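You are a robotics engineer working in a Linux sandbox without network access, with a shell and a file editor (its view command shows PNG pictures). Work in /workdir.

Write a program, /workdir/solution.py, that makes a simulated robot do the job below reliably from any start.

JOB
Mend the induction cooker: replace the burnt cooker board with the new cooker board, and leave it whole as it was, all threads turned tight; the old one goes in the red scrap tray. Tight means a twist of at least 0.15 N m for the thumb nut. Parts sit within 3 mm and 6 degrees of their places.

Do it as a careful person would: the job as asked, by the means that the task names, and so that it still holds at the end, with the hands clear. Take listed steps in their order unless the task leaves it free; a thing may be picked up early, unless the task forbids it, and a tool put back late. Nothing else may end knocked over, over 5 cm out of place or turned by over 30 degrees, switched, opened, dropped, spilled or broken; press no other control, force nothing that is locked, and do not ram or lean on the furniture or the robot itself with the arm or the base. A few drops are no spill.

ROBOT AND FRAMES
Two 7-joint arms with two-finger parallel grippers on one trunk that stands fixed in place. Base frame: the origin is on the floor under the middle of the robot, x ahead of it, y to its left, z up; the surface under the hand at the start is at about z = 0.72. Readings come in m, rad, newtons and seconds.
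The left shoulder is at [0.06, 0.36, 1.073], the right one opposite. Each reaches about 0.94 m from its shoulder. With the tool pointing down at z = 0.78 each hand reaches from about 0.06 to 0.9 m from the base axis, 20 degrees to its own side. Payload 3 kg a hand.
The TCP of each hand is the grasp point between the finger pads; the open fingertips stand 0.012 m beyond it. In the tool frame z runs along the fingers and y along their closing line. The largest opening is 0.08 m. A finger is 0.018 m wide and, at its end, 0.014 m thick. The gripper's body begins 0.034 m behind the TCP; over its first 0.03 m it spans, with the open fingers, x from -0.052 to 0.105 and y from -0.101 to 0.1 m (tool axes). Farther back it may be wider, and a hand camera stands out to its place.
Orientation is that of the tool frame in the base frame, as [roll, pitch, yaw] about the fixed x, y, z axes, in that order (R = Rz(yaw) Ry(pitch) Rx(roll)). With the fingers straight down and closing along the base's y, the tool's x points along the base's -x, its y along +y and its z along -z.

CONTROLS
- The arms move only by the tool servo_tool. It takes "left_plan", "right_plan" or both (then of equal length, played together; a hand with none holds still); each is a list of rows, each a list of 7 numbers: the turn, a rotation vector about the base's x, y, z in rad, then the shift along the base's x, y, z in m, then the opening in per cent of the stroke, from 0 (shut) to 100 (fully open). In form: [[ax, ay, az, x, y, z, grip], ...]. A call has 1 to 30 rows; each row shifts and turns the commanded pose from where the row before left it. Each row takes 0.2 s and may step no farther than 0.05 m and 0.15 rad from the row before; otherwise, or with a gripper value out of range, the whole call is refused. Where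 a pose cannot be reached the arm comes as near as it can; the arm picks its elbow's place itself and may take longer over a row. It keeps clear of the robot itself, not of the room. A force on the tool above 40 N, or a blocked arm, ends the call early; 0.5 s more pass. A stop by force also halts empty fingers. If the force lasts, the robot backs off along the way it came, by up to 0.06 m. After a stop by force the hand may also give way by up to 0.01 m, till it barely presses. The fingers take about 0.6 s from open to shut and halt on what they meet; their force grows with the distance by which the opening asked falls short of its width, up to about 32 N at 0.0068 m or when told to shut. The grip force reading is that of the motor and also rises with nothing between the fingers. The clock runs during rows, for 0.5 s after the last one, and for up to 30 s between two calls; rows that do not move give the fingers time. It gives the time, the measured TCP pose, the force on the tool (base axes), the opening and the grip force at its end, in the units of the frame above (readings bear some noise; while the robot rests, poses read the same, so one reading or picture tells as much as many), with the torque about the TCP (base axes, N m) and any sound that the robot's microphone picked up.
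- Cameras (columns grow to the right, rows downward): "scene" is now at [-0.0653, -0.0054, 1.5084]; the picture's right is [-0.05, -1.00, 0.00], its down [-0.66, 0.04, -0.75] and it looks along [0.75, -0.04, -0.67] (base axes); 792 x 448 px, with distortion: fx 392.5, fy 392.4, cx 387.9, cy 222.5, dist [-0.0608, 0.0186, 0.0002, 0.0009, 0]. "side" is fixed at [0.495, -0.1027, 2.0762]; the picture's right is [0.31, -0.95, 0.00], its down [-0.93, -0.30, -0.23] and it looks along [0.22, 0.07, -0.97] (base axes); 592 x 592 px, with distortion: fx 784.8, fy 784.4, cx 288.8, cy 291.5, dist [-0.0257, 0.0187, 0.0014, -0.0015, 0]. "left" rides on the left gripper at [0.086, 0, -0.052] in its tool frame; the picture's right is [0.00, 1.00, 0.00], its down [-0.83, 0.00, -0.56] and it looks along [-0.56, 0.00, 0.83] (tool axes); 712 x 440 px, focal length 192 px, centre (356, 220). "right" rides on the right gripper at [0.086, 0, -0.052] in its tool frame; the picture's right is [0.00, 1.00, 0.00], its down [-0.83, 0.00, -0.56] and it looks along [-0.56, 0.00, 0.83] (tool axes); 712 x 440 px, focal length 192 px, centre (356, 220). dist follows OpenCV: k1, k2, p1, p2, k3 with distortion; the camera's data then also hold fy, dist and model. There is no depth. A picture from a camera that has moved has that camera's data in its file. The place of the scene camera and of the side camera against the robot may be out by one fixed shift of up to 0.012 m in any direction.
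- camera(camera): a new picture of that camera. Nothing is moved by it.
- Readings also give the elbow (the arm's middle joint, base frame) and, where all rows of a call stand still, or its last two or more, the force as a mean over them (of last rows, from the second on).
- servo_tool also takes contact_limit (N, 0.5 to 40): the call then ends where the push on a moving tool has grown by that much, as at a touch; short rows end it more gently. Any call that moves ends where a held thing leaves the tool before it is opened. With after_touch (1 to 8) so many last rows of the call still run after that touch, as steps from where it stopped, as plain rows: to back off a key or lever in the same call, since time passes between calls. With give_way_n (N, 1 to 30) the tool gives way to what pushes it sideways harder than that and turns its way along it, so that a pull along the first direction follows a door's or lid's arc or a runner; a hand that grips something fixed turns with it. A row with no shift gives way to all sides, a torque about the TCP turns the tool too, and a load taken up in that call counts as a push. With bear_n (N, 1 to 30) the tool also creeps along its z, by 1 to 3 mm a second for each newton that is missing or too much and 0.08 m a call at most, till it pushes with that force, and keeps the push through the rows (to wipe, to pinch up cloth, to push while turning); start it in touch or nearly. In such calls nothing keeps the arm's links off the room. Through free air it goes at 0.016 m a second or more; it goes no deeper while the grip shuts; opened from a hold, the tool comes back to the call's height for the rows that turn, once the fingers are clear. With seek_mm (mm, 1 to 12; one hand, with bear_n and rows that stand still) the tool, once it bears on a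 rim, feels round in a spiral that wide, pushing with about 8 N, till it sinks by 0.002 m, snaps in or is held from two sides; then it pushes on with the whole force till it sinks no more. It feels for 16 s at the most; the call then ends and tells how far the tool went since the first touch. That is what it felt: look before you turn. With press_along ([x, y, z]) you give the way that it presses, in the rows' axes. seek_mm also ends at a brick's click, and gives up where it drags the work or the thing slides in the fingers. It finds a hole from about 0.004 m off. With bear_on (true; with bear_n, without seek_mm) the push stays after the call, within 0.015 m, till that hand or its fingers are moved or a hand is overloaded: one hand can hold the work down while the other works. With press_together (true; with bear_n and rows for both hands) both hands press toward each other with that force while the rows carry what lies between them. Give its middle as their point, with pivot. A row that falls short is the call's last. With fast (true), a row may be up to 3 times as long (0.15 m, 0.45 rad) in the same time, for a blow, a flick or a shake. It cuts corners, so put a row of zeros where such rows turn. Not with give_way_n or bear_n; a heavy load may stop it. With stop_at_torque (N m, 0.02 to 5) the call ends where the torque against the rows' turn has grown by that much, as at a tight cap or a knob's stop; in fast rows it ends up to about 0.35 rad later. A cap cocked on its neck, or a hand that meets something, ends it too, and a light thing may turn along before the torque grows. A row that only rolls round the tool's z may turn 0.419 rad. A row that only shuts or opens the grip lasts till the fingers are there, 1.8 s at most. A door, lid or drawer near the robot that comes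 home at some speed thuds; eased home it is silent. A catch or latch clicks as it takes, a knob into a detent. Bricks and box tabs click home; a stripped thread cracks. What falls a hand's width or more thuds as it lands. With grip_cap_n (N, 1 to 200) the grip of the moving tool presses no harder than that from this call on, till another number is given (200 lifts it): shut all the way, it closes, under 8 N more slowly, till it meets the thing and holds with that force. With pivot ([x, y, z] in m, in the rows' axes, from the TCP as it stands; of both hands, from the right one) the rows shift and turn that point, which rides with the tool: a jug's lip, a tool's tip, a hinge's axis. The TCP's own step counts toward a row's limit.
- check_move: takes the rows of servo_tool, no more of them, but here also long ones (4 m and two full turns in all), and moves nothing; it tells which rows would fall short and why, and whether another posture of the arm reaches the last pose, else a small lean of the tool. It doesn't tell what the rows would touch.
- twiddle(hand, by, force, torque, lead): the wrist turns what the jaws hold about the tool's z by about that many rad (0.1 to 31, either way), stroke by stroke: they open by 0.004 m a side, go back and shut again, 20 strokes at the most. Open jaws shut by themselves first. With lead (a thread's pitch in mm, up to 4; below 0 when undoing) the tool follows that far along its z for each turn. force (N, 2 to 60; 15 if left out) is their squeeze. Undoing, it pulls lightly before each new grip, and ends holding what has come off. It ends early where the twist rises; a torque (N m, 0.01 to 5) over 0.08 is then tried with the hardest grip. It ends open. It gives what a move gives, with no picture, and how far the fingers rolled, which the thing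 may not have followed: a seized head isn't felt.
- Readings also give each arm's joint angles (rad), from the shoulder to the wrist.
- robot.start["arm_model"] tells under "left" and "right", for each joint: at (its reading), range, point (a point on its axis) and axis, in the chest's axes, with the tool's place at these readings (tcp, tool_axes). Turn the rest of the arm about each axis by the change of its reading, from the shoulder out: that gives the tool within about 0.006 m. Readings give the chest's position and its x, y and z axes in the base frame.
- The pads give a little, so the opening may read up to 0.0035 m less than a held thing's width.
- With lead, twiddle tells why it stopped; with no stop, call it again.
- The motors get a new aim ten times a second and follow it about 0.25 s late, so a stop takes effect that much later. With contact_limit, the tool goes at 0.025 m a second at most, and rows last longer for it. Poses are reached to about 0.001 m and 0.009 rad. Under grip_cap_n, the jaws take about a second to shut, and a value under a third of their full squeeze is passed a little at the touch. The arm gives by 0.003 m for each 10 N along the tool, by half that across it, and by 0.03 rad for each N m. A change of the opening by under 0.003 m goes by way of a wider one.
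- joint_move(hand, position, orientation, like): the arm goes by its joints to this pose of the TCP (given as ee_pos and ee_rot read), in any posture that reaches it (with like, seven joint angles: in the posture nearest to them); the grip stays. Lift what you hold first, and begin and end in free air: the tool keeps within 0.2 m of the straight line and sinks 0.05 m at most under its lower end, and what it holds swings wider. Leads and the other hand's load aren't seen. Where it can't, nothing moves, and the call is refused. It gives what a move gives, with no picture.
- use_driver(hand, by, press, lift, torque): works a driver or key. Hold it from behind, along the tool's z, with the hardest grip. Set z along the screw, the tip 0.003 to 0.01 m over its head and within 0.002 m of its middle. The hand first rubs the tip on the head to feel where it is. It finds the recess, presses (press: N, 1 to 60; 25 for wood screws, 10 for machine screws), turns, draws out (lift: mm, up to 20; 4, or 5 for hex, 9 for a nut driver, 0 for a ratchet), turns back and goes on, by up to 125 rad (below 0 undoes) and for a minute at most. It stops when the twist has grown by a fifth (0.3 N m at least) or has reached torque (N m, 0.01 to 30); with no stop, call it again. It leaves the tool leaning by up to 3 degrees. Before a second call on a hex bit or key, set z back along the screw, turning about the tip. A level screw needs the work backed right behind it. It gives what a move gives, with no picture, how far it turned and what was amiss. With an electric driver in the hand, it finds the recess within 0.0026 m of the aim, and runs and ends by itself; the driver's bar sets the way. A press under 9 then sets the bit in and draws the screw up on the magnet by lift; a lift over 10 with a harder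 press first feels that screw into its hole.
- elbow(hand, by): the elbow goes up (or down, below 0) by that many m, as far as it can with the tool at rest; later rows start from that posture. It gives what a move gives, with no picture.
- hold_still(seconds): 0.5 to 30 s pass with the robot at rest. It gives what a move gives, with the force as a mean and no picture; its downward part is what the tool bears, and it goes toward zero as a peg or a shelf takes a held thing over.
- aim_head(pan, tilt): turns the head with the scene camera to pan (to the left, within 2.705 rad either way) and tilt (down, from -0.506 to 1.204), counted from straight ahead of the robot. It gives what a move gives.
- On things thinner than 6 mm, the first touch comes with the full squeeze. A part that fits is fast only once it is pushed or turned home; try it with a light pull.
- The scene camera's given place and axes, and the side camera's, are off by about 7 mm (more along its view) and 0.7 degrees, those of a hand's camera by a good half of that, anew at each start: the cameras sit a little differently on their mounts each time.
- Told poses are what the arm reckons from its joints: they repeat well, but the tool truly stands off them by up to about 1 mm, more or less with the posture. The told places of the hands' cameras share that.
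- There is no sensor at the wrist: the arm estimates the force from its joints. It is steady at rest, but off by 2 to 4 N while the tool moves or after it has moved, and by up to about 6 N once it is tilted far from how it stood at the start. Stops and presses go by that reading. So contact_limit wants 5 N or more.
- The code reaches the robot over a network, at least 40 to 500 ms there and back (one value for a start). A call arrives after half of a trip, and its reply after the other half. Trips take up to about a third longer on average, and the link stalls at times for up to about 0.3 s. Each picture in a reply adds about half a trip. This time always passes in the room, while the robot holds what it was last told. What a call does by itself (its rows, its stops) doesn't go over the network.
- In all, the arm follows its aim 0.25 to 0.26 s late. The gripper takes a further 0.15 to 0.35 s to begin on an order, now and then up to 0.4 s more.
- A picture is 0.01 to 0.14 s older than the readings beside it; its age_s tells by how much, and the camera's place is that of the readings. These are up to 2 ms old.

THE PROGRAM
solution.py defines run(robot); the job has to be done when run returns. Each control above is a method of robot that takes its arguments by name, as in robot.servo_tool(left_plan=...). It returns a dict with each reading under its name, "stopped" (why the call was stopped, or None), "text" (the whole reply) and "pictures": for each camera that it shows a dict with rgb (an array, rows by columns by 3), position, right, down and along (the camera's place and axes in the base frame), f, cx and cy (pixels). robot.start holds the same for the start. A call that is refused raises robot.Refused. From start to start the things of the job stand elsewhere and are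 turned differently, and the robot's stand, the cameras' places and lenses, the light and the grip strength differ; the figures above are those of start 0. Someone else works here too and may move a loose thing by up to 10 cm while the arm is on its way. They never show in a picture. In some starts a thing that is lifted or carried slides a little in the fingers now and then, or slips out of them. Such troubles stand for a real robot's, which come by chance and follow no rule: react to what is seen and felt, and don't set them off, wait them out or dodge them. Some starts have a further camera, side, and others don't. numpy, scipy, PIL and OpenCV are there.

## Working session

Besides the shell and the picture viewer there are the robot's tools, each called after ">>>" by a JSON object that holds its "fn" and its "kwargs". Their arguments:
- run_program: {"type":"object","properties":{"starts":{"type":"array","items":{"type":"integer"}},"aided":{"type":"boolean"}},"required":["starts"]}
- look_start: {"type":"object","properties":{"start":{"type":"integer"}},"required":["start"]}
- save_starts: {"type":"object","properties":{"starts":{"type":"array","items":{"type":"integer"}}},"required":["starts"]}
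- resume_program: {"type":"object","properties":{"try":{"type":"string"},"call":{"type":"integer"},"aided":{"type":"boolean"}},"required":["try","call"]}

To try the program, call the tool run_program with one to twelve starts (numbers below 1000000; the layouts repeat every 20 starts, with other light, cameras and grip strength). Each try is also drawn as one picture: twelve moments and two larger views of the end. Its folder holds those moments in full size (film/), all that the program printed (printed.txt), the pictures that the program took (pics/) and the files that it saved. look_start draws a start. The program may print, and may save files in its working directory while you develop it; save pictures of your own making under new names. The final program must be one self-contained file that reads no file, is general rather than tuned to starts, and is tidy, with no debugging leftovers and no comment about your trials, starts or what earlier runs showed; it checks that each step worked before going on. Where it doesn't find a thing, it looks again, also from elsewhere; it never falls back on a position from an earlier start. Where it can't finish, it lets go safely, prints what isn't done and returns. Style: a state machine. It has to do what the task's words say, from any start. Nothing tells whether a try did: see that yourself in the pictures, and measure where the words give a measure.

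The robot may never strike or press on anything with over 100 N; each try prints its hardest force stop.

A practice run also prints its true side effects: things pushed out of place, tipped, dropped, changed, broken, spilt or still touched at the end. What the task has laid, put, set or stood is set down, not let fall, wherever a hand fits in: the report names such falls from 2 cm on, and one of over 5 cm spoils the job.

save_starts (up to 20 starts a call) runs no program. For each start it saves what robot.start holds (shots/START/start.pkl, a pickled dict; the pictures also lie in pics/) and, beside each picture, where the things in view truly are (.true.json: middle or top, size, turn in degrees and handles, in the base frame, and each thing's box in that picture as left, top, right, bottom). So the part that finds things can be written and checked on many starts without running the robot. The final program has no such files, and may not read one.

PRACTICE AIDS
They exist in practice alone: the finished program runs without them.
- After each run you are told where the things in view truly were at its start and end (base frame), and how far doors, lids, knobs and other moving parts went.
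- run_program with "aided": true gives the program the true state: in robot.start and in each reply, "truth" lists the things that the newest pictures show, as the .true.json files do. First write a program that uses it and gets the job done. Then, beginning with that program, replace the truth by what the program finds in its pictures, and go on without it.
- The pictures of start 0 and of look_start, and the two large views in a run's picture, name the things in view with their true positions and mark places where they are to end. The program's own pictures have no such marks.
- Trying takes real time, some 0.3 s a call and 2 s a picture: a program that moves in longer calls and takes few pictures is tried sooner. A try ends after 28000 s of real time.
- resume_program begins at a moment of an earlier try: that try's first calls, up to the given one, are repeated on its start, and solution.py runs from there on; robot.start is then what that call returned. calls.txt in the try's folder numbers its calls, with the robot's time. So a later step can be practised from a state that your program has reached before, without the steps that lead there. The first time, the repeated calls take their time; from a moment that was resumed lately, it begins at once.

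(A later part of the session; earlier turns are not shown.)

View /workdir/dev/m_scene0.png

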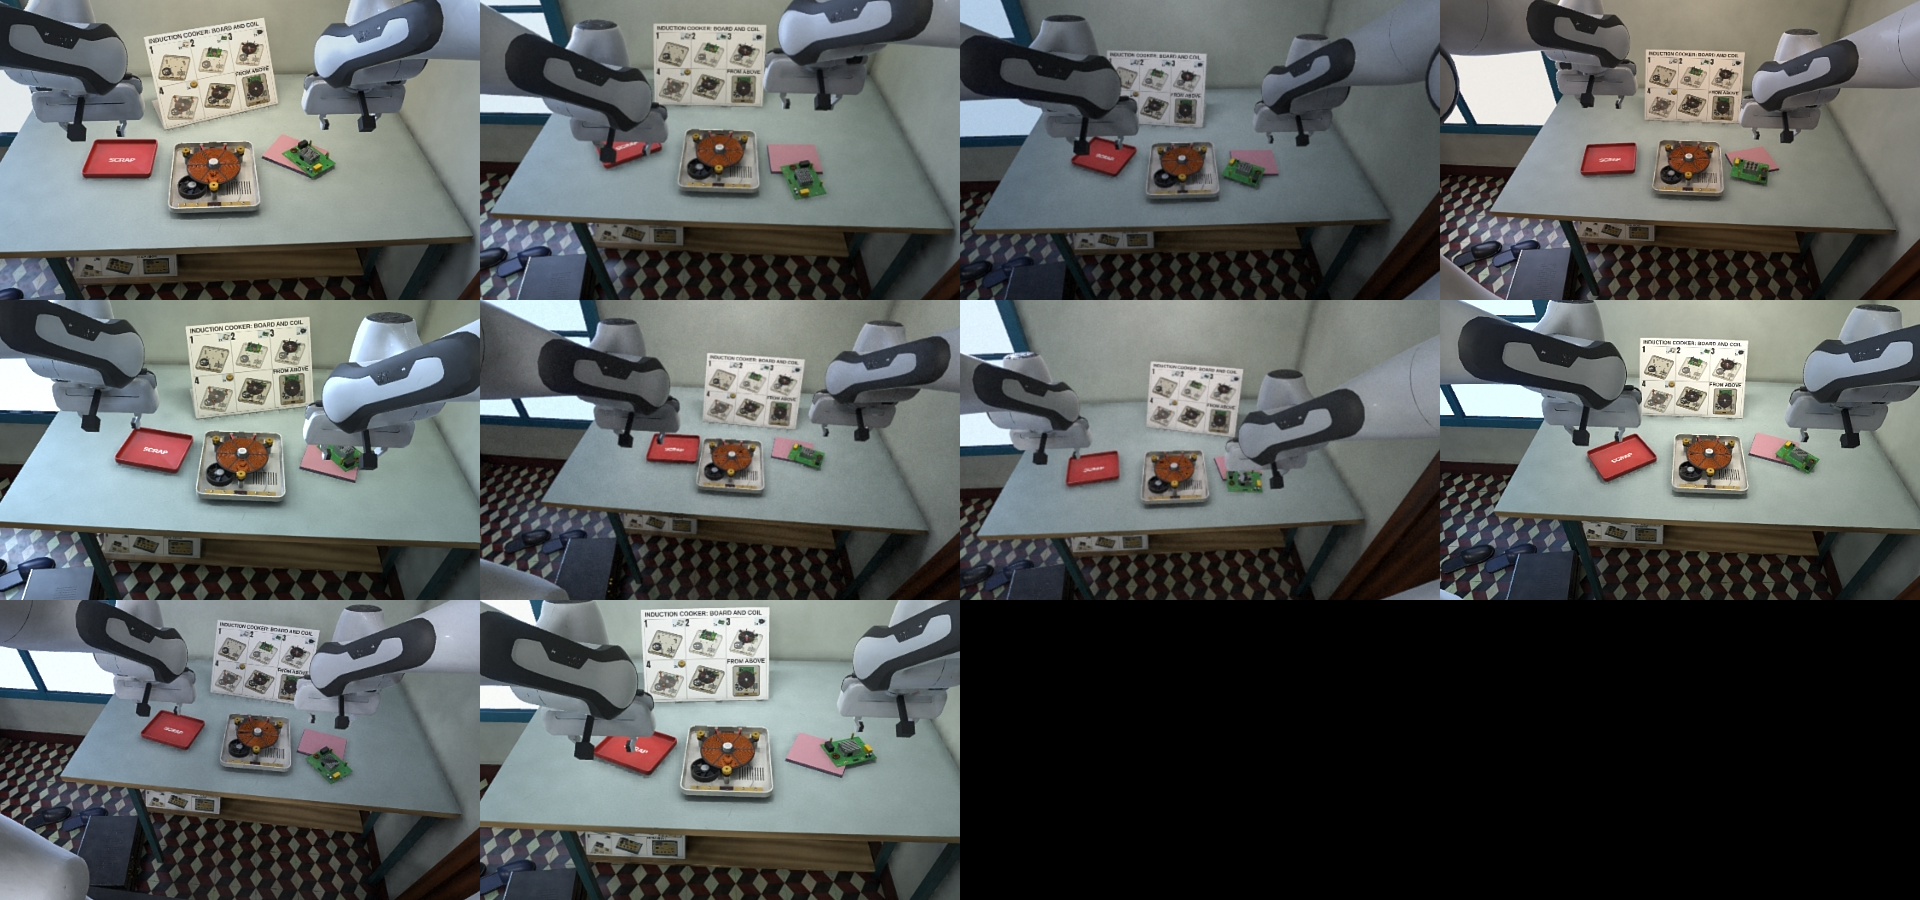

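View /workdir/dev/m_scene1.png

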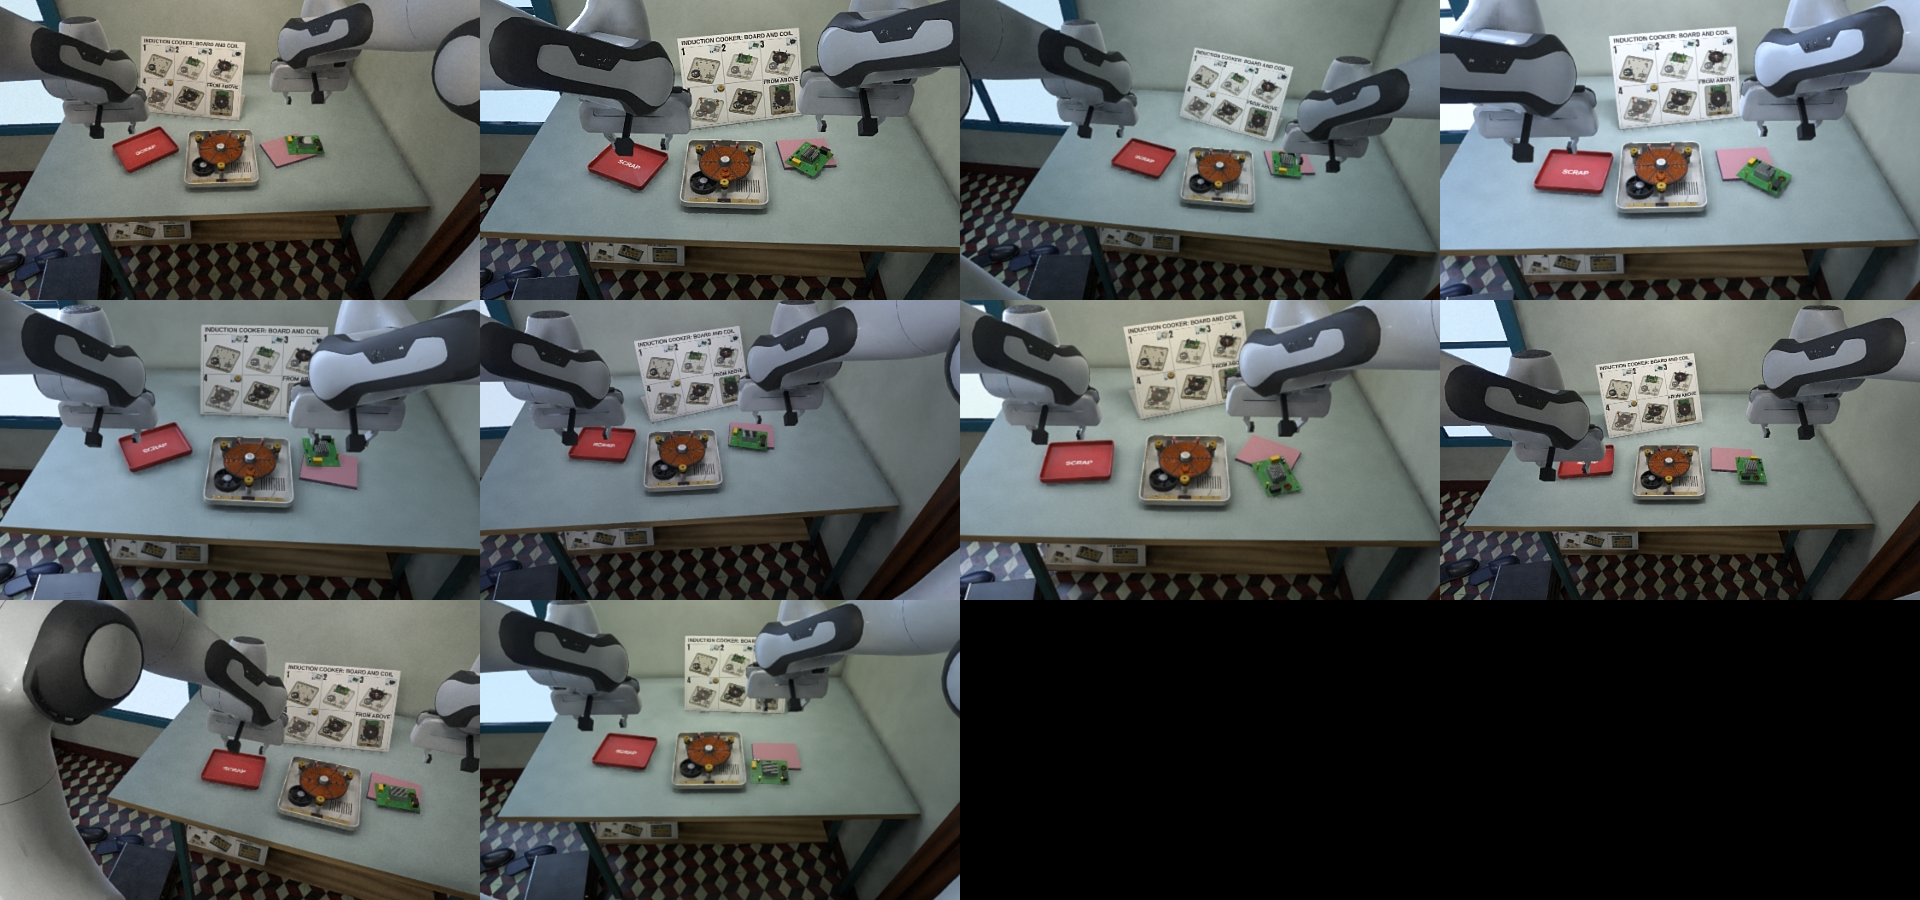

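```bash
cd /workdir; cat > dev/lib.py <<'EOF'
import math
import numpy as np
import cv2
from scipy.spatial.transform import Rotation as Rot

DOWN = np.array([[-1.0, 0, 0], [0, 1, 0], [0, 0, -1]])

def rz(a):
    return Rot.from_rotvec([0, 0, a]).as_matrix()
def ry(a):
    return Rot.from_rotvec([0, a, 0]).as_matrix()
def rx(a):
    return Rot.from_rotvec([a, 0, 0]).as_matrix()

class Arm:
    def __init__(s, robot, hand):
        s.robot = robot; s.hand = hand; s.grip = 100*min(1,robot.start[hand+'_gripper_width']/0.08)
        s.take(robot.start)
    def take(s, r):
        s.r = r
        s.p = np.array(r[s.hand+'_ee_pos']); s.R = Rot.from_euler('xyz', r[s.hand+'_ee_rot']).as_matrix()
        s.F = np.array(r[s.hand+'_force']); s.T = np.array(r[s.hand+'_ft_torque']); s.w = r[s.hand+'_gripper_width']
        s.q = np.array(r[s.hand+'_joint angles'])
        return r
    def rows(s, p=None, R=None, grip=None, step=0.04, turn=0.14, n=1):
        p = s.p if p is None else np.array(p); R = s.R if R is None else R
        if grip is not None: s.grip = grip
        d = p - s.p; w = Rot.from_matrix(R @ s.R.T).as_rotvec()
        n = max(n, math.ceil(np.linalg.norm(d)/step), math.ceil(np.linalg.norm(w)/turn))
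        return [list(w/n)+list(d/n)+[s.grip]]*n
    def play(s, rows, **kw):
        for i in range(0, len(rows), 30):
            r = s.take(s.robot.servo_tool(**{s.hand+'_plan': [[float(x) for x in q] for q in rows[i:i+30]]}, **kw))
            if r['stopped']: print('STOPPED', r['stopped']); break
        return r
    def go(s, p=None, R=None, grip=None, step=0.04, turn=0.14, n=1, **kw):
        return s.play(s.rows(p, R, grip, step, turn, n), **kw)
    def show(s, tag=''):
        print(tag, s.hand, 't', s.r['t'], 'p', s.p.round(4), 'rv', Rot.from_matrix(s.R@DOWN.T).as_rotvec().round(3), 'F', s.F, 'T', s.T, 'w', s.w, 'ff', s.r[s.hand+'_finger_force'], 'q', s.q, 'stop', s.r['stopped'])
EOF
cat > dev/e1.py <<'EOF'
def run(robot):
    L = Arm(robot,'left'); Rr = Arm(robot,'right')
    r = L.go([0.55,0.36,1.0], DOWN); print(r['text']); print(r.keys(), r['pictures'].keys())
    Rr.take(r)
    for p,R in [([0.76,0.01,0.90],DOWN),([0.76,0.01,0.83],DOWN),([0.82,0.01,0.82],DOWN),([0.68,0.01,0.82],DOWN),
              ([0.80,0.0,0.83],rz(1.57)@DOWN),([0.83,-0.06,0.81],rz(1.57)@DOWN),([0.81,-0.27,0.83],rz(0.6)@DOWN),([0.81,-0.27,0.79],rz(0.6)@DOWN),([0.81,-0.27,0.79],rz(-0.97)@DOWN),
              ([0.8,-0.1,0.95],DOWN), ([0.93,0.0,0.90],ry(-0.6)@DOWN)]:
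        r = Rr.go(p,R); Rr.show()
        c = robot.camera(camera='right'); print(c['text'], c.keys())
EOF
cat dev/lib.py dev/e1.py > solution.py
```

```text
(no output)
```

>>> {"fn": "run_program", "kwargs": {"starts": [0], "aided": true}}

```text
start 0: the program ran to its end; ended at 25 s after 23 calls; force stops 0; side effects: none; picture: runs/002_start0/film.png
truly, at the start (base frame, m): new cooker board middle [0.811, -0.274, 0.744], turned -146.0 degrees; heating coil middle [0.757, 0.01, 0.769], turned -90.0 degrees; thumb nut middle [0.808, -0.069, 0.772], turned -90.0 degrees; thumb nut middle [0.808, 0.089, 0.772], turned -90.0 degrees; thumb nut middle [0.663, 0.01, 0.772], turned -90.0 degrees; burnt cooker board middle [0.815, 0.01, 0.744], turned -90.0 degrees; scrap top [0.836, 0.288, 0.724], turned -92.0 degrees; spare board pad middle [0.838, -0.24, 0.725], turned -125.0 degrees; opened induction cooker middle [0.745, 0.01, 0.745], turned -90.0 degrees; red scrap tray middle [0.836, 0.288, 0.731], turned -92.0 degrees
truly, at the end (base frame, m): new cooker board middle [0.811, -0.274, 0.744], turned -146.0 degrees; heating coil middle [0.757, 0.01, 0.769], turned -90.0 degrees; thumb nut middle [0.808, -0.069, 0.772], turned -90.0 degrees; thumb nut middle [0.808, 0.089, 0.772], turned -90.0 degrees; thumb nut middle [0.663, 0.01, 0.772], turned -90.0 degrees; burnt cooker board middle [0.815, 0.01, 0.744], turned -90.0 degrees; scrap top [0.836, 0.288, 0.724], turned -92.0 degrees; opened induction cooker middle [0.745, 0.01, 0.745], turned -90.0 degrees; spare board pad middle [0.838, -0.24, 0.725], turned -125.0 degrees; cooker leaflet middle [1.143, 0.005, 0.853], turned -70.0 degrees; red scrap tray middle [0.836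, 0.288, 0.731], turned -92.0 degrees
1 0.0098 0.8305] rv [ 0.001 -0.    -0.001] F [-0.6 -0.3  0.5] T [ 0.01 -0.01 -0.02] w 0.08 ff 0.1 q [ 0.429  1.155  0.113  0.857 -0.113  1.134  0.524] stop None
taken dict_keys(['stopped', 'text', 'taken', 'truth', 'pictures'])
 right t 6.6 p [0.7765 0.0099 0.8265] rv [ 0.001 -0.    -0.001] F [0.1 0.2 0.8] T [-0.09  0.04 -0.03] w 0.08 ff 0.0 q [ 0.445  1.356  0.105  0.497 -0.106  1.29   0.497] stop None
taken dict_keys(['stopped', 'text', 'taken', 'truth', 'pictures'])
 right t 8.6 p [0.68   0.0096 0.8202] rv [ 0.001 -0.004 -0.002] F [ 0.7  0.7 -0.1] T [-0.13  0.17  0.  ] w 0.08 ff 0.1 q [ 0.457  0.85   0.103  1.45  -0.105  0.843  0.597] stop None
taken dict_keys(['stopped', 'text', 'taken', 'truth', 'pictures'])
 right t 11.8 p [0.7802 0.0009 0.8283] rv [-1.000e-03 -5.000e-03  1.329e+00] F [-0.5  0.5  0.6] T [-0.19  0.14  0.12] w 0.08 ff 0.1 q [ 0.363  1.306  0.286  0.604 -0.291  1.25  -0.794] stop None
taken dict_keys(['stopped', 'text', 'taken', 'truth', 'pictures'])
 right t 13.0 p [ 0.7847 -0.0064  0.8259] rv [-1.000e-03 -1.000e-03  1.359e+00] F [-0.6  0.8  0. ] T [-0.15  0.08  0.03] w 0.08 ff 0.1 q [ 0.389  1.367  0.225  0.487 -0.23   1.299 -0.859] stop None
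taken dict_keys(['stopped', 'text', 'taken', 'truth', 'pictures'])
 right t 15.6 p [ 0.81   -0.2704  0.8306] rv [0.006 0.002 0.596] F [-0.4  0.2 -0.3] T [-0.17  0.05  0.  ] w 0.08 ff 0.1 q [ 0.077  0.955  0.059  1.223 -0.051  0.969 -0.454] stop None
taken dict_keys(['stopped', 'text', 'taken', 'truth', 'pictures'])
 right t 17.1 p [ 0.8099 -0.2704  0.7904] rv [-0.007 -0.     0.597] F [0.6 0.9 0.5] T [-0.14  0.15  0.02] w 0.08 ff 0.0 q [ 0.086  1.023  0.051  1.21  -0.063  0.909 -0.447] stop None
taken dict_keys(['stopped', 'text', 'taken', 'truth', 'pictures'])
 right t 20.5 p [ 0.8101 -0.27    0.7892] rv [ 0.001 -0.001 -0.971] F [1.2 0.2 0.8] T [-0.06  0.24  0.06] w 0.08 ff 0.0 q [ 0.26   1.04  -0.209  1.199  0.227  0.925  0.984] stop None
taken dict_keys(['stopped', 'text', 'taken', 'truth', 'pictures'])
 right t 22.8 p [ 0.7998 -0.1003  0.9508] rv [-0.006 -0.004  0.004] F [ 0.  -0.1 -0.7] T [0.03 0.05 0.05] w 0.08 ff 0.1 q [ 0.361  0.944 -0.042  0.925  0.028  1.271  0.325] stop None
taken dict_keys(['stopped', 'text', 'taken', 'truth', 'pictures'])
 right t 24.6 p [ 0.8614 -0.0522  0.9261] rv [ 0.004 -0.288  0.002] F [0.5 0.  1.5] T [-0.13  0.24  0.03] w 0.08 ff 0.0 q [ 0.412  1.278 -0.093  0.466 -0.019  1.131  0.4  ] stop None
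taken dict_keys(['stopped', 'text', 'taken', 'truth', 'pictures'])
```

```bash
cd /workdir; ls runs/002_start0 runs/002_start0/pics; head -40 runs/002_start0/printed.txt; cat runs/002_start0/calls.txt | cut -c1-200
```

```text
runs/002_start0:
calls.txt
film
film.png
pics
printed.txt
solution.py

runs/002_start0/pics:
000_left.json
000_left.png
000_right.json
000_right.png
000_scene.json
000_scene.png
000_side.json
000_side.png
003_right.json
003_right.png
006_right.json
006_right.png
008_right.json
008_right.png
010_right.json
010_right.png
013_right.json
013_right.png
015_right.json
015_right.png
017_right.json
017_right.png
020_right.json
020_right.png
022_right.json
022_right.png
025_right.json
025_right.png
027_right.json
027_right.png
t: 1.4
left_ee_pos: [0.5504, 0.3598, 0.9994]
left_ee_rot: [-3.138, 0.0, 3.142]
left_force: [0.3, -1.9, 0.1]
left_ft_torque: [0.12, -0.15, -0.15]
left_gripper_width: 0.08
left_finger_force: 0.1
left_joint angles: [-0.005, -0.079, 0.003, 2.36, 0.005, 0.86, -0.003]
left_elbow: [0.1183, 0.3599, 1.394]
right_ee_pos: [0.5994, -0.2787, 1.0141]
right_ee_rot: [3.141, 0.0, 3.141]
right_force: [0.6, 0.1, 0.7]
right_ft_torque: [-0.07, 0.01, -0.07]
right_gripper_width: 0.08
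right_finger_force: 0.0
right_joint angles: [0.091, 0.056, 0.059, 2.154, -0.003, 0.932, 0.154]
right_elbow: [0.1592, -0.3458, 1.3839]
left joints allow a turn about the tool's z of: [3.665, -2.094]
chest position: [-0.0001, -0.0002, 1.0729]
chest axes: [[1.0, 0.0001, -0.0001], [-0.0001, 1.0, 0.0002], [0.0001, -0.0002, 1.0]]
head pan, tilt: [-0.054, 0.728]
dict_keys(['stopped', 'text', 't', 'left_ee_pos', 'left_ee_rot', 'left_force', 'left_ft_torque', 'left_gripper_width', 'left_finger_force', 'left_joint angles', 'left_elbow', 'right_ee_pos', 'right_ee_rot', 'right_force', 'right_ft_torque', 'right_gripper_width', 'right_finger_force', 'right_joint angles', 'right_elbow', "left joints allow a turn about the tool's z of", 'chest position', 'chest axes', 'head pan, tilt', 'truth', 'pictures']) dict_keys([])
 right t 3.9 p [0.7593 0.0099 0.9002] rv [-0.002  0.002 -0.002] F [-1.2  0.3  1. ] T [-0.08  0.01 -0.1 ] w 0.08 ff 0.1 q [ 0.426  1.047  0.12   0.874 -0.112  1.227  0.525] stop None
taken dict_keys(['stopped', 'text', 'taken', 'truth', 'pictures'])
 right t 5.3 p [0.7611 0.0098 0.8305] rv [ 0.001 -0.    -0.001] F [-0.6 -0.3  0.5] T [ 0.01 -0.01 -0.02] w 0.08 ff 0.1 q [ 0.429  1.155  0.113  0.857 -0.113  1.134  0.524] stop None
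taken dict_keys(['stopped', 'text', 'taken', 'truth', 'pictures'])
 right t 6.6 p [0.7765 0.0099 0.8265] rv [ 0.001 -0.    -0.001] F [0.1 0.2 0.8] T [-0.09  0.04 -0.03] w 0.08 ff 0.0 q [ 0.445  1.356  0.105  0.497 -0.106  1.29   0.497] stop None
taken dict_keys(['stopped', 'text', 'taken', 'truth', 'pictures'])
 right t 8.6 p [0.68   0.0096 0.8202] rv [ 0.001 -0.004 -0.002] F [ 0.7  0.7 -0.1] T [-0.13  0.17  0.  ] w 0.08 ff 0.1 q [ 0.457  0.85   0.103  1.45  -0.105  0.843  0.597] stop None
taken dict_keys(['stopped', 'text', 'taken', 'truth', 'pictures'])
 right t 11.8 p [0.7802 0.0009 0.8283] rv [-1.000e-03 -5.000e-03  1.329e+00] F [-0.5  0.5  0.6] T [-0.19  0.14  0.12] w 0.08 ff 0.1 q [ 0.363  1.306  0.286  0.604 -0.291  1.25  -0.794] stop None
taken dict_keys(['stopped', 'text', 'taken', 'truth', 'pictures'])
 right t 13.0 p [ 0.7847 -0.0064  0.8259] rv [-1.000e-03 -1.000e-03  1.359e+00] F [-0.6  0.8  0. ] T [-0.15  0.08  0.03] w 0.08 ff 0.1 q [ 0.389  1.367  0.225  0.487 -0.23   1.299 -0.859] stop None
taken dict_keys(['stopped', 'text', 'taken', 'truth', 'pictures'])
 right t 15.6 p [ 0.81   -0.2704  0.8306] rv [0.006 0.002 0.596] F [-0.4  0.2 -0.3] T [-0.17  0.05  0.  ] w 0.08 ff 0.1 q [ 0.077  0.955  0.059  1.223 -0.051  0.969 -0.454] stop None
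taken dict_keys(['stopped', 'text', 'taken', 'truth', 'pictures'])
 right t 17.1 p [ 0.8099 -0.2704  0.7904] rv [-0.007 -0.     0.597] F [0.6 0.9 0.5] T [-0.14  0.15  0.02] w 0.08 ff 0.0 q [ 0.086  1.023  0.051  1.21  -0.063  0.909 -0.447] stop None
taken dict_keys(['stopped', 'text', 'taken', 'truth', 'pictures'])
 right t 20.5 p [ 0.8101 -0.27    0.7892] rv [ 0.001 -0.001 -0.971] F [1.2 0.2 0.8] T [-0.06  0.24  0.06] w 0.08 ff 0.0 q [ 0.26   1.04  -0.209  1.199  0.227  0.925  0.984] stop None
taken dict_keys(['stopped', 'text', 'taken', 'truth', 'pictures'])
1 1.4 s servo_tool
2 3.9 s servo_tool
3 4.1 s camera
4 5.3 s servo_tool
5 5.5 s camera
6 6.6 s servo_tool
7 6.8 s camera
8 8.6 s servo_tool
9 8.8 s camera
10 11.8 s servo_tool
11 12.0 s camera
12 13.0 s servo_tool
13 13.2 s camera
14 15.6 s servo_tool
15 15.8 s camera
16 17.1 s servo_tool
17 17.3 s camera
18 20.5 s servo_tool
19 20.6 s camera
20 22.8 s servo_tool
21 23.0 s camera
22 24.6 s servo_tool
23 24.8 s camera
```

```bash
cd /workdir; cat > dev/mont.py <<'EOF'
import sys
from PIL import Image, ImageDraw
# usage: mont.py out cols scale crop(l,t,r,b or -) files...
out,cols,sc,crop=sys.argv[1],int(sys.argv[2]),float(sys.argv[3]),sys.argv[4]
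ims=[]
for f in sys.argv[5:]:
    im=Image.open(f).convert('RGB')
    if crop!='-': im=im.crop(tuple(map(int,crop.split(','))))
    im=im.resize((int(im.width*sc),int(im.height*sc)),Image.LANCZOS)
    ImageDraw.Draw(im).text((3,3),'/'.join(f.split('/')[-3::2]),fill=(255,255,0))
    ims.append(im)
w=max(i.width for i in ims);h=max(i.height for i in ims)
M=Image.new('RGB',(cols*w,((len(ims)+cols-1)//cols)*h))
for k,i in enumerate(ims): M.paste(i,((k%cols)*w,(k//cols)*h))
M.save(out)
EOF
P=runs/002_start0/pics; python3 dev/mont.py dev/a.png 2 2 130,30,600,380 $P/006_right.png $P/008_right.png $P/010_right.png $P/013_right.png; python3 dev/mont.py dev/b.png 2 2 130,30,600,380 $P/017_right.png $P/020_right.png $P/022_right.png $P/027_right.png
```

```text
(no output)
```

View /workdir/dev/a.png

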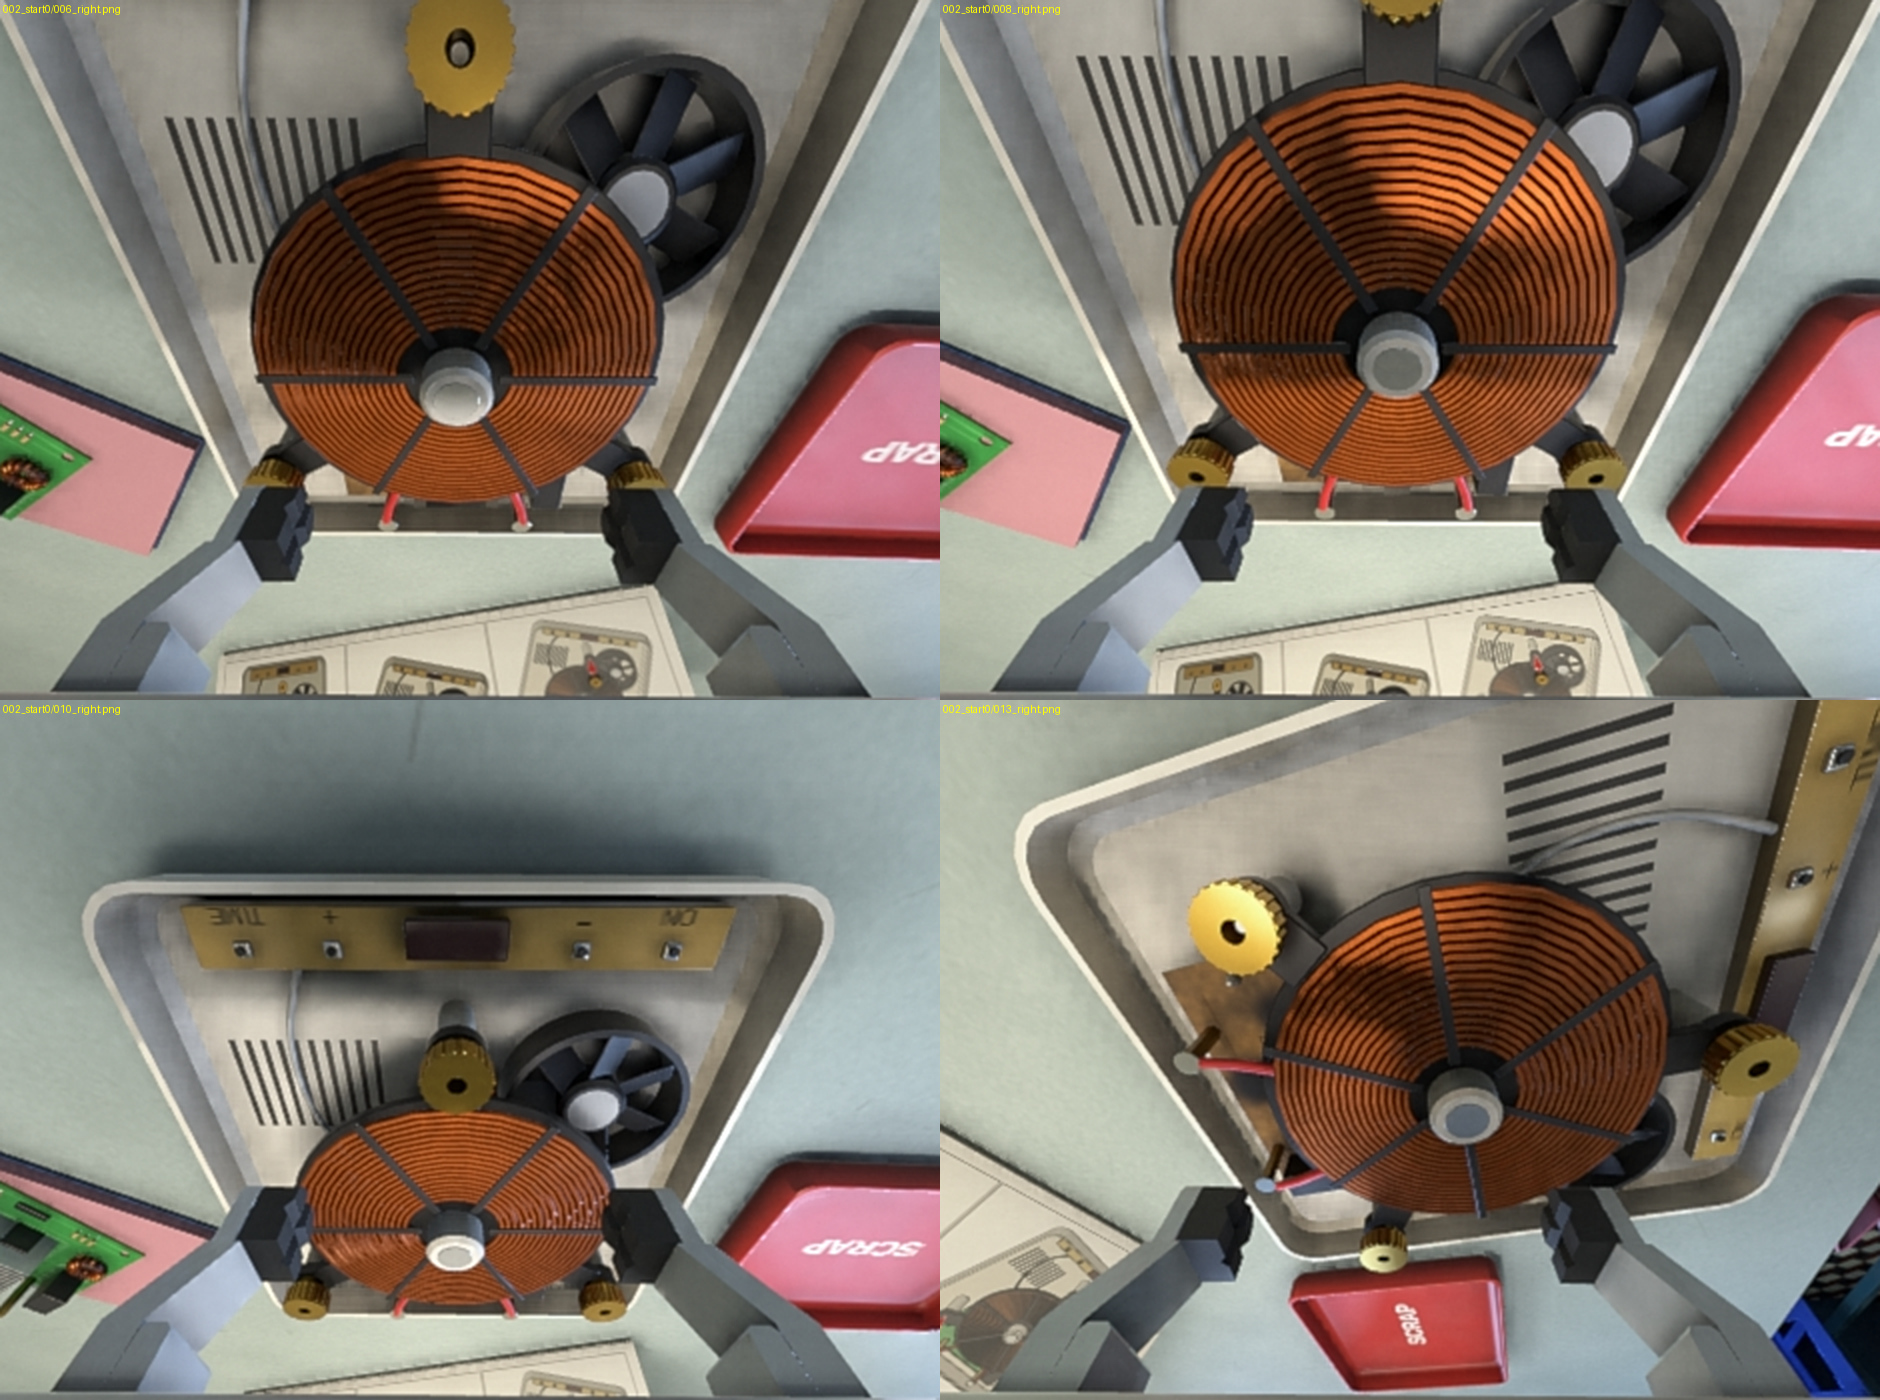

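View /workdir/dev/b.png

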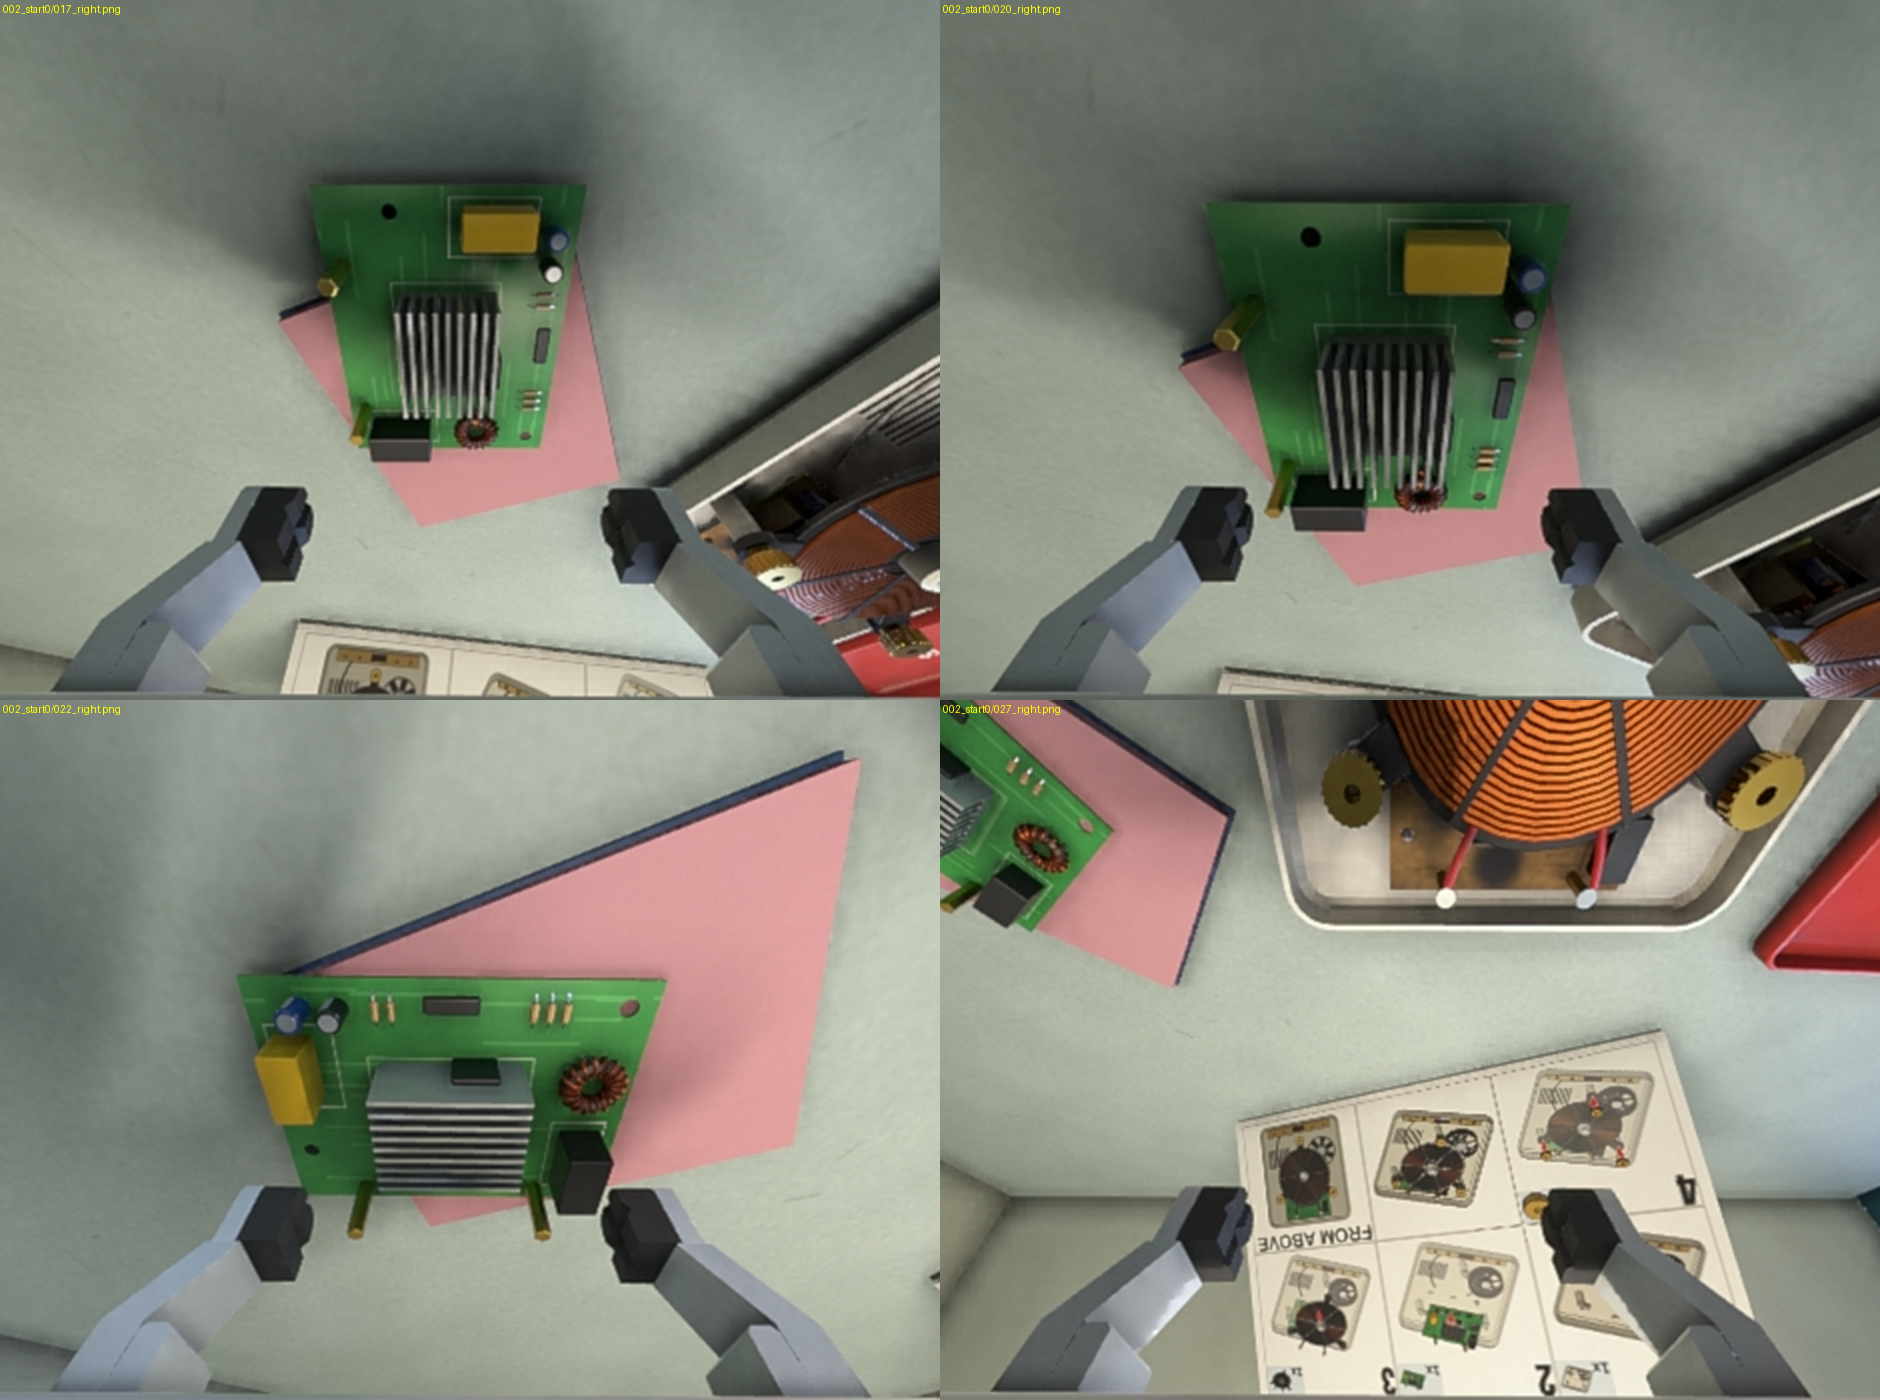

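```bash
cd /workdir; cat > dev/cam.py <<'EOF'
import json, numpy as np, cv2
from PIL import Image
def load(path):
    d=json.load(open(path.replace('.png','.json')))
    for k in ('position','right','down','along'): d[k]=np.array(d[k])
    d['rgb']=np.array(Image.open(path).convert('RGB'))
    return d
def proj(c,P):
    P=np.asarray(P,float)-c['position']
    z=P@c['along']; x=P@c['right']/z; y=P@c['down']/z
    if 'dist' in c:
        k1,k2,p1,p2,k3=c['dist']; r2=x*x+y*y; s=1+k1*r2+k2*r2*r2+k3*r2**3
        x,y=x*s+2*p1*x*y+p2*(r2+2*x*x), y*s+p1*(r2+2*y*y)+2*p2*x*y
    return np.stack([c['cx']+c['f']*x,c['cy']+c.get('fy',c['f'])*y],-1)
def ray(c,u,v):
    return c['along']+c['right']*(u-c['cx'])/c['f']+c['down']*(v-c['cy'])/c['f']
def onplane(c,u,v,z):
    d=ray(c,u,v); return c['position']+d*(z-c['position'][2])/d[2]
def tri(obs):
    A=np.zeros((3,3));b=np.zeros(3)
    for c,u,v in obs:
        d=ray(c,u,v);d/=np.linalg.norm(d);M=np.eye(3)-np.outer(d,d);A+=M;b+=M@c['position']
    return np.linalg.solve(A,b)
def ortho(c,x0,y0,z,half,res,grid=0.01):
    """top view: up=+x, left=+y"""
    n=int(2*half/res); g=(np.arange(n)-(n-1)/2)*res
    X=x0-g[:,None]+0*g[None,:]; Y=y0-g[None,:]+0*g[:,None]
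    uv=proj(c,np.stack([X,Y,0*X+z],-1)).astype(np.float32)
    im=cv2.remap(c['rgb'],uv[...,0],uv[...,1],cv2.INTER_CUBIC)
    if grid:
        for k in range(int(np.ceil((x0-half)/grid)),int((x0+half)/grid)+1):
            r=int(round((x0-k*grid)/res+(n-1)/2)); cv2.line(im,(0,r),(12,r),(0,255,255),1); cv2.putText(im,'%.0f'%(k*grid*1000),(14,r+4),0,0.35,(0,255,255),1)
            for j in range(int(np.ceil((y0-half)/grid)),int(np.floor((y0+half)/grid))+1):
                q=int(round((y0-j*grid)/res+(n-1)/2)); cv2.circle(im,(q,r),1,(0,255,255),-1)
        for j in range(int(np.ceil((y0-half)/grid)),int(np.floor((y0+half)/grid))+1):
            q=int(round((y0-j*grid)/res+(n-1)/2)); cv2.putText(im,'%.0f'%(j*grid*1000),(q-10,n-4),0,0.35,(0,255,255),1)
    return im
EOF
cat > dev/kin.py <<'EOF'
import pickle, numpy as np
s=pickle.load(open('/workdir/shots/0/start.pkl','rb'))
for h in ('left','right'):
    m=s['arm_model'][h]; P=np.array(m['point'])
    print(h,np.linalg.norm(P[3]-P[0]),np.linalg.norm(P[4]-P[3]),P[6]-P[5],np.array(m['tcp'])-P[6])
EOF
python3 dev/kin.py
cd dev; python3 -c "
from cam import *
P='../runs/002_start0/pics/'
c6,c8,c10,c13,c27=[load(P+'%03d_right.png'%i) for i in (6,8,10,13,27)]
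def px(x,y,ox,oy): return (x-ox)/2+130-0.25,(y-oy)/2+30-0.25
print('knob',tri([(c6,*px(457,400,0,0)),(c8,*px(1398,369,940,0)),(c10,*px(455,1256,0,700)),(c13,*px(1467,1119,940,700))]))
print('nut front',tri([(c6,*px(460,48,0,0)),(c10,*px(457,1086,0,700)),(c13,*px(1758,1070,940,700))]))
print('nut right',tri([(c8,*px(1199,469,940,0)),(c10,*px(305,1307,0,700)),(c13,*px(1233,932,940,700)),(c27,*px(1352,794,940,700))]))
print('lug right',tri([(c8,*px(1324,513,940,0)),(c13,*px(1186,1063,940,700)),(c27,*px(1445,898,940,700))]))
for z in (0.74,0.745,0.75,0.755,0.76): print(z,onplane(c10,*px(457,876,0,700),z),onplane(c10,*px(457,883,0,700),z),onplane(c27,*px(1500,930,940,700),z))
"
```

```text
left 0.3265591829975081 0.39272587131483966 [ 0.0855 -0.0207 -0.107 ] [ 0.   0.  -0.1]
right 0.32661233901982334 0.3927558147246199 [ 0.087   0.0134 -0.1071] [ 0.e+00 -1.e-04 -1.e-01]
knob [0.75526753 0.01067647 0.77427507]
nut front [0.66087622 0.01084018 0.77550636]
nut right [ 0.80760783 -0.06884418  0.77099152]
lug right [ 0.85700394 -0.0256777   0.75333162]
0.74 [0.60737209 0.01095824 0.74      ] [0.60929605 0.01096708 0.74      ] [0.88236285 0.01179964 0.74      ]
0.745 [0.60682597 0.01090698 0.745     ] [0.60867733 0.01091549 0.745     ] [0.87955256 0.01027338 0.745     ]
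0.75 [0.60627986 0.01085573 0.75      ] [0.60805861 0.01086391 0.75      ] [0.87674227 0.00874712 0.75      ]
0.755 [0.60573374 0.01080448 0.755     ] [0.60743989 0.01081232 0.755     ] [0.87393198 0.00722086 0.755     ]
0.76 [0.60518762 0.01075322 0.76      ] [0.60682117 0.01076073 0.76      ] [0.87112169 0.00569461 0.76      ]
```

```bash
cd /workdir; cat > dev/e2.py <<'EOF'
def truth(r, names=None):
    for t in r['truth']['things'] if isinstance(r['truth'],dict) else r['truth']:
        if names is None or t['name'] in names: print('   ',t['name'],t.get('centre'),t['yaw'],t.get('tilt'),t.get('foot_top_z'))
def run(robot):
    L = Arm(robot,'left'); A = Arm(robot,'right')
    A.take(L.go([0.55,0.36,1.0], DOWN))
    print(type(robot.start['truth']))
    A.go([0.70,-0.109,0.80],DOWN,grip=0); A.show()
    A.go([0.70,-0.109,0.74],DOWN,contact_limit=6,step=0.004); A.show('rim touch')
    z=A.p[2]
    A.go([0.70,-0.109,0.79],DOWN); A.go(grip=40); robot.camera(camera='right')
    A.go([0.70,-0.109,z-0.012],DOWN,contact_limit=8,step=0.01); A.show()
    A.go(grip=0); A.show('grip'); robot.camera(camera='right')
    A.go(A.p+[-0.03,0,0],contact_limit=18,step=0.002); A.show('pull')
    truth(robot.camera(camera='right'))
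    A.go(grip=40); A.go(A.p+[0,0,0.1]); truth(robot.camera(camera='right'))
EOF
cat dev/lib.py dev/e2.py > solution.py
```

```text
(no output)
```

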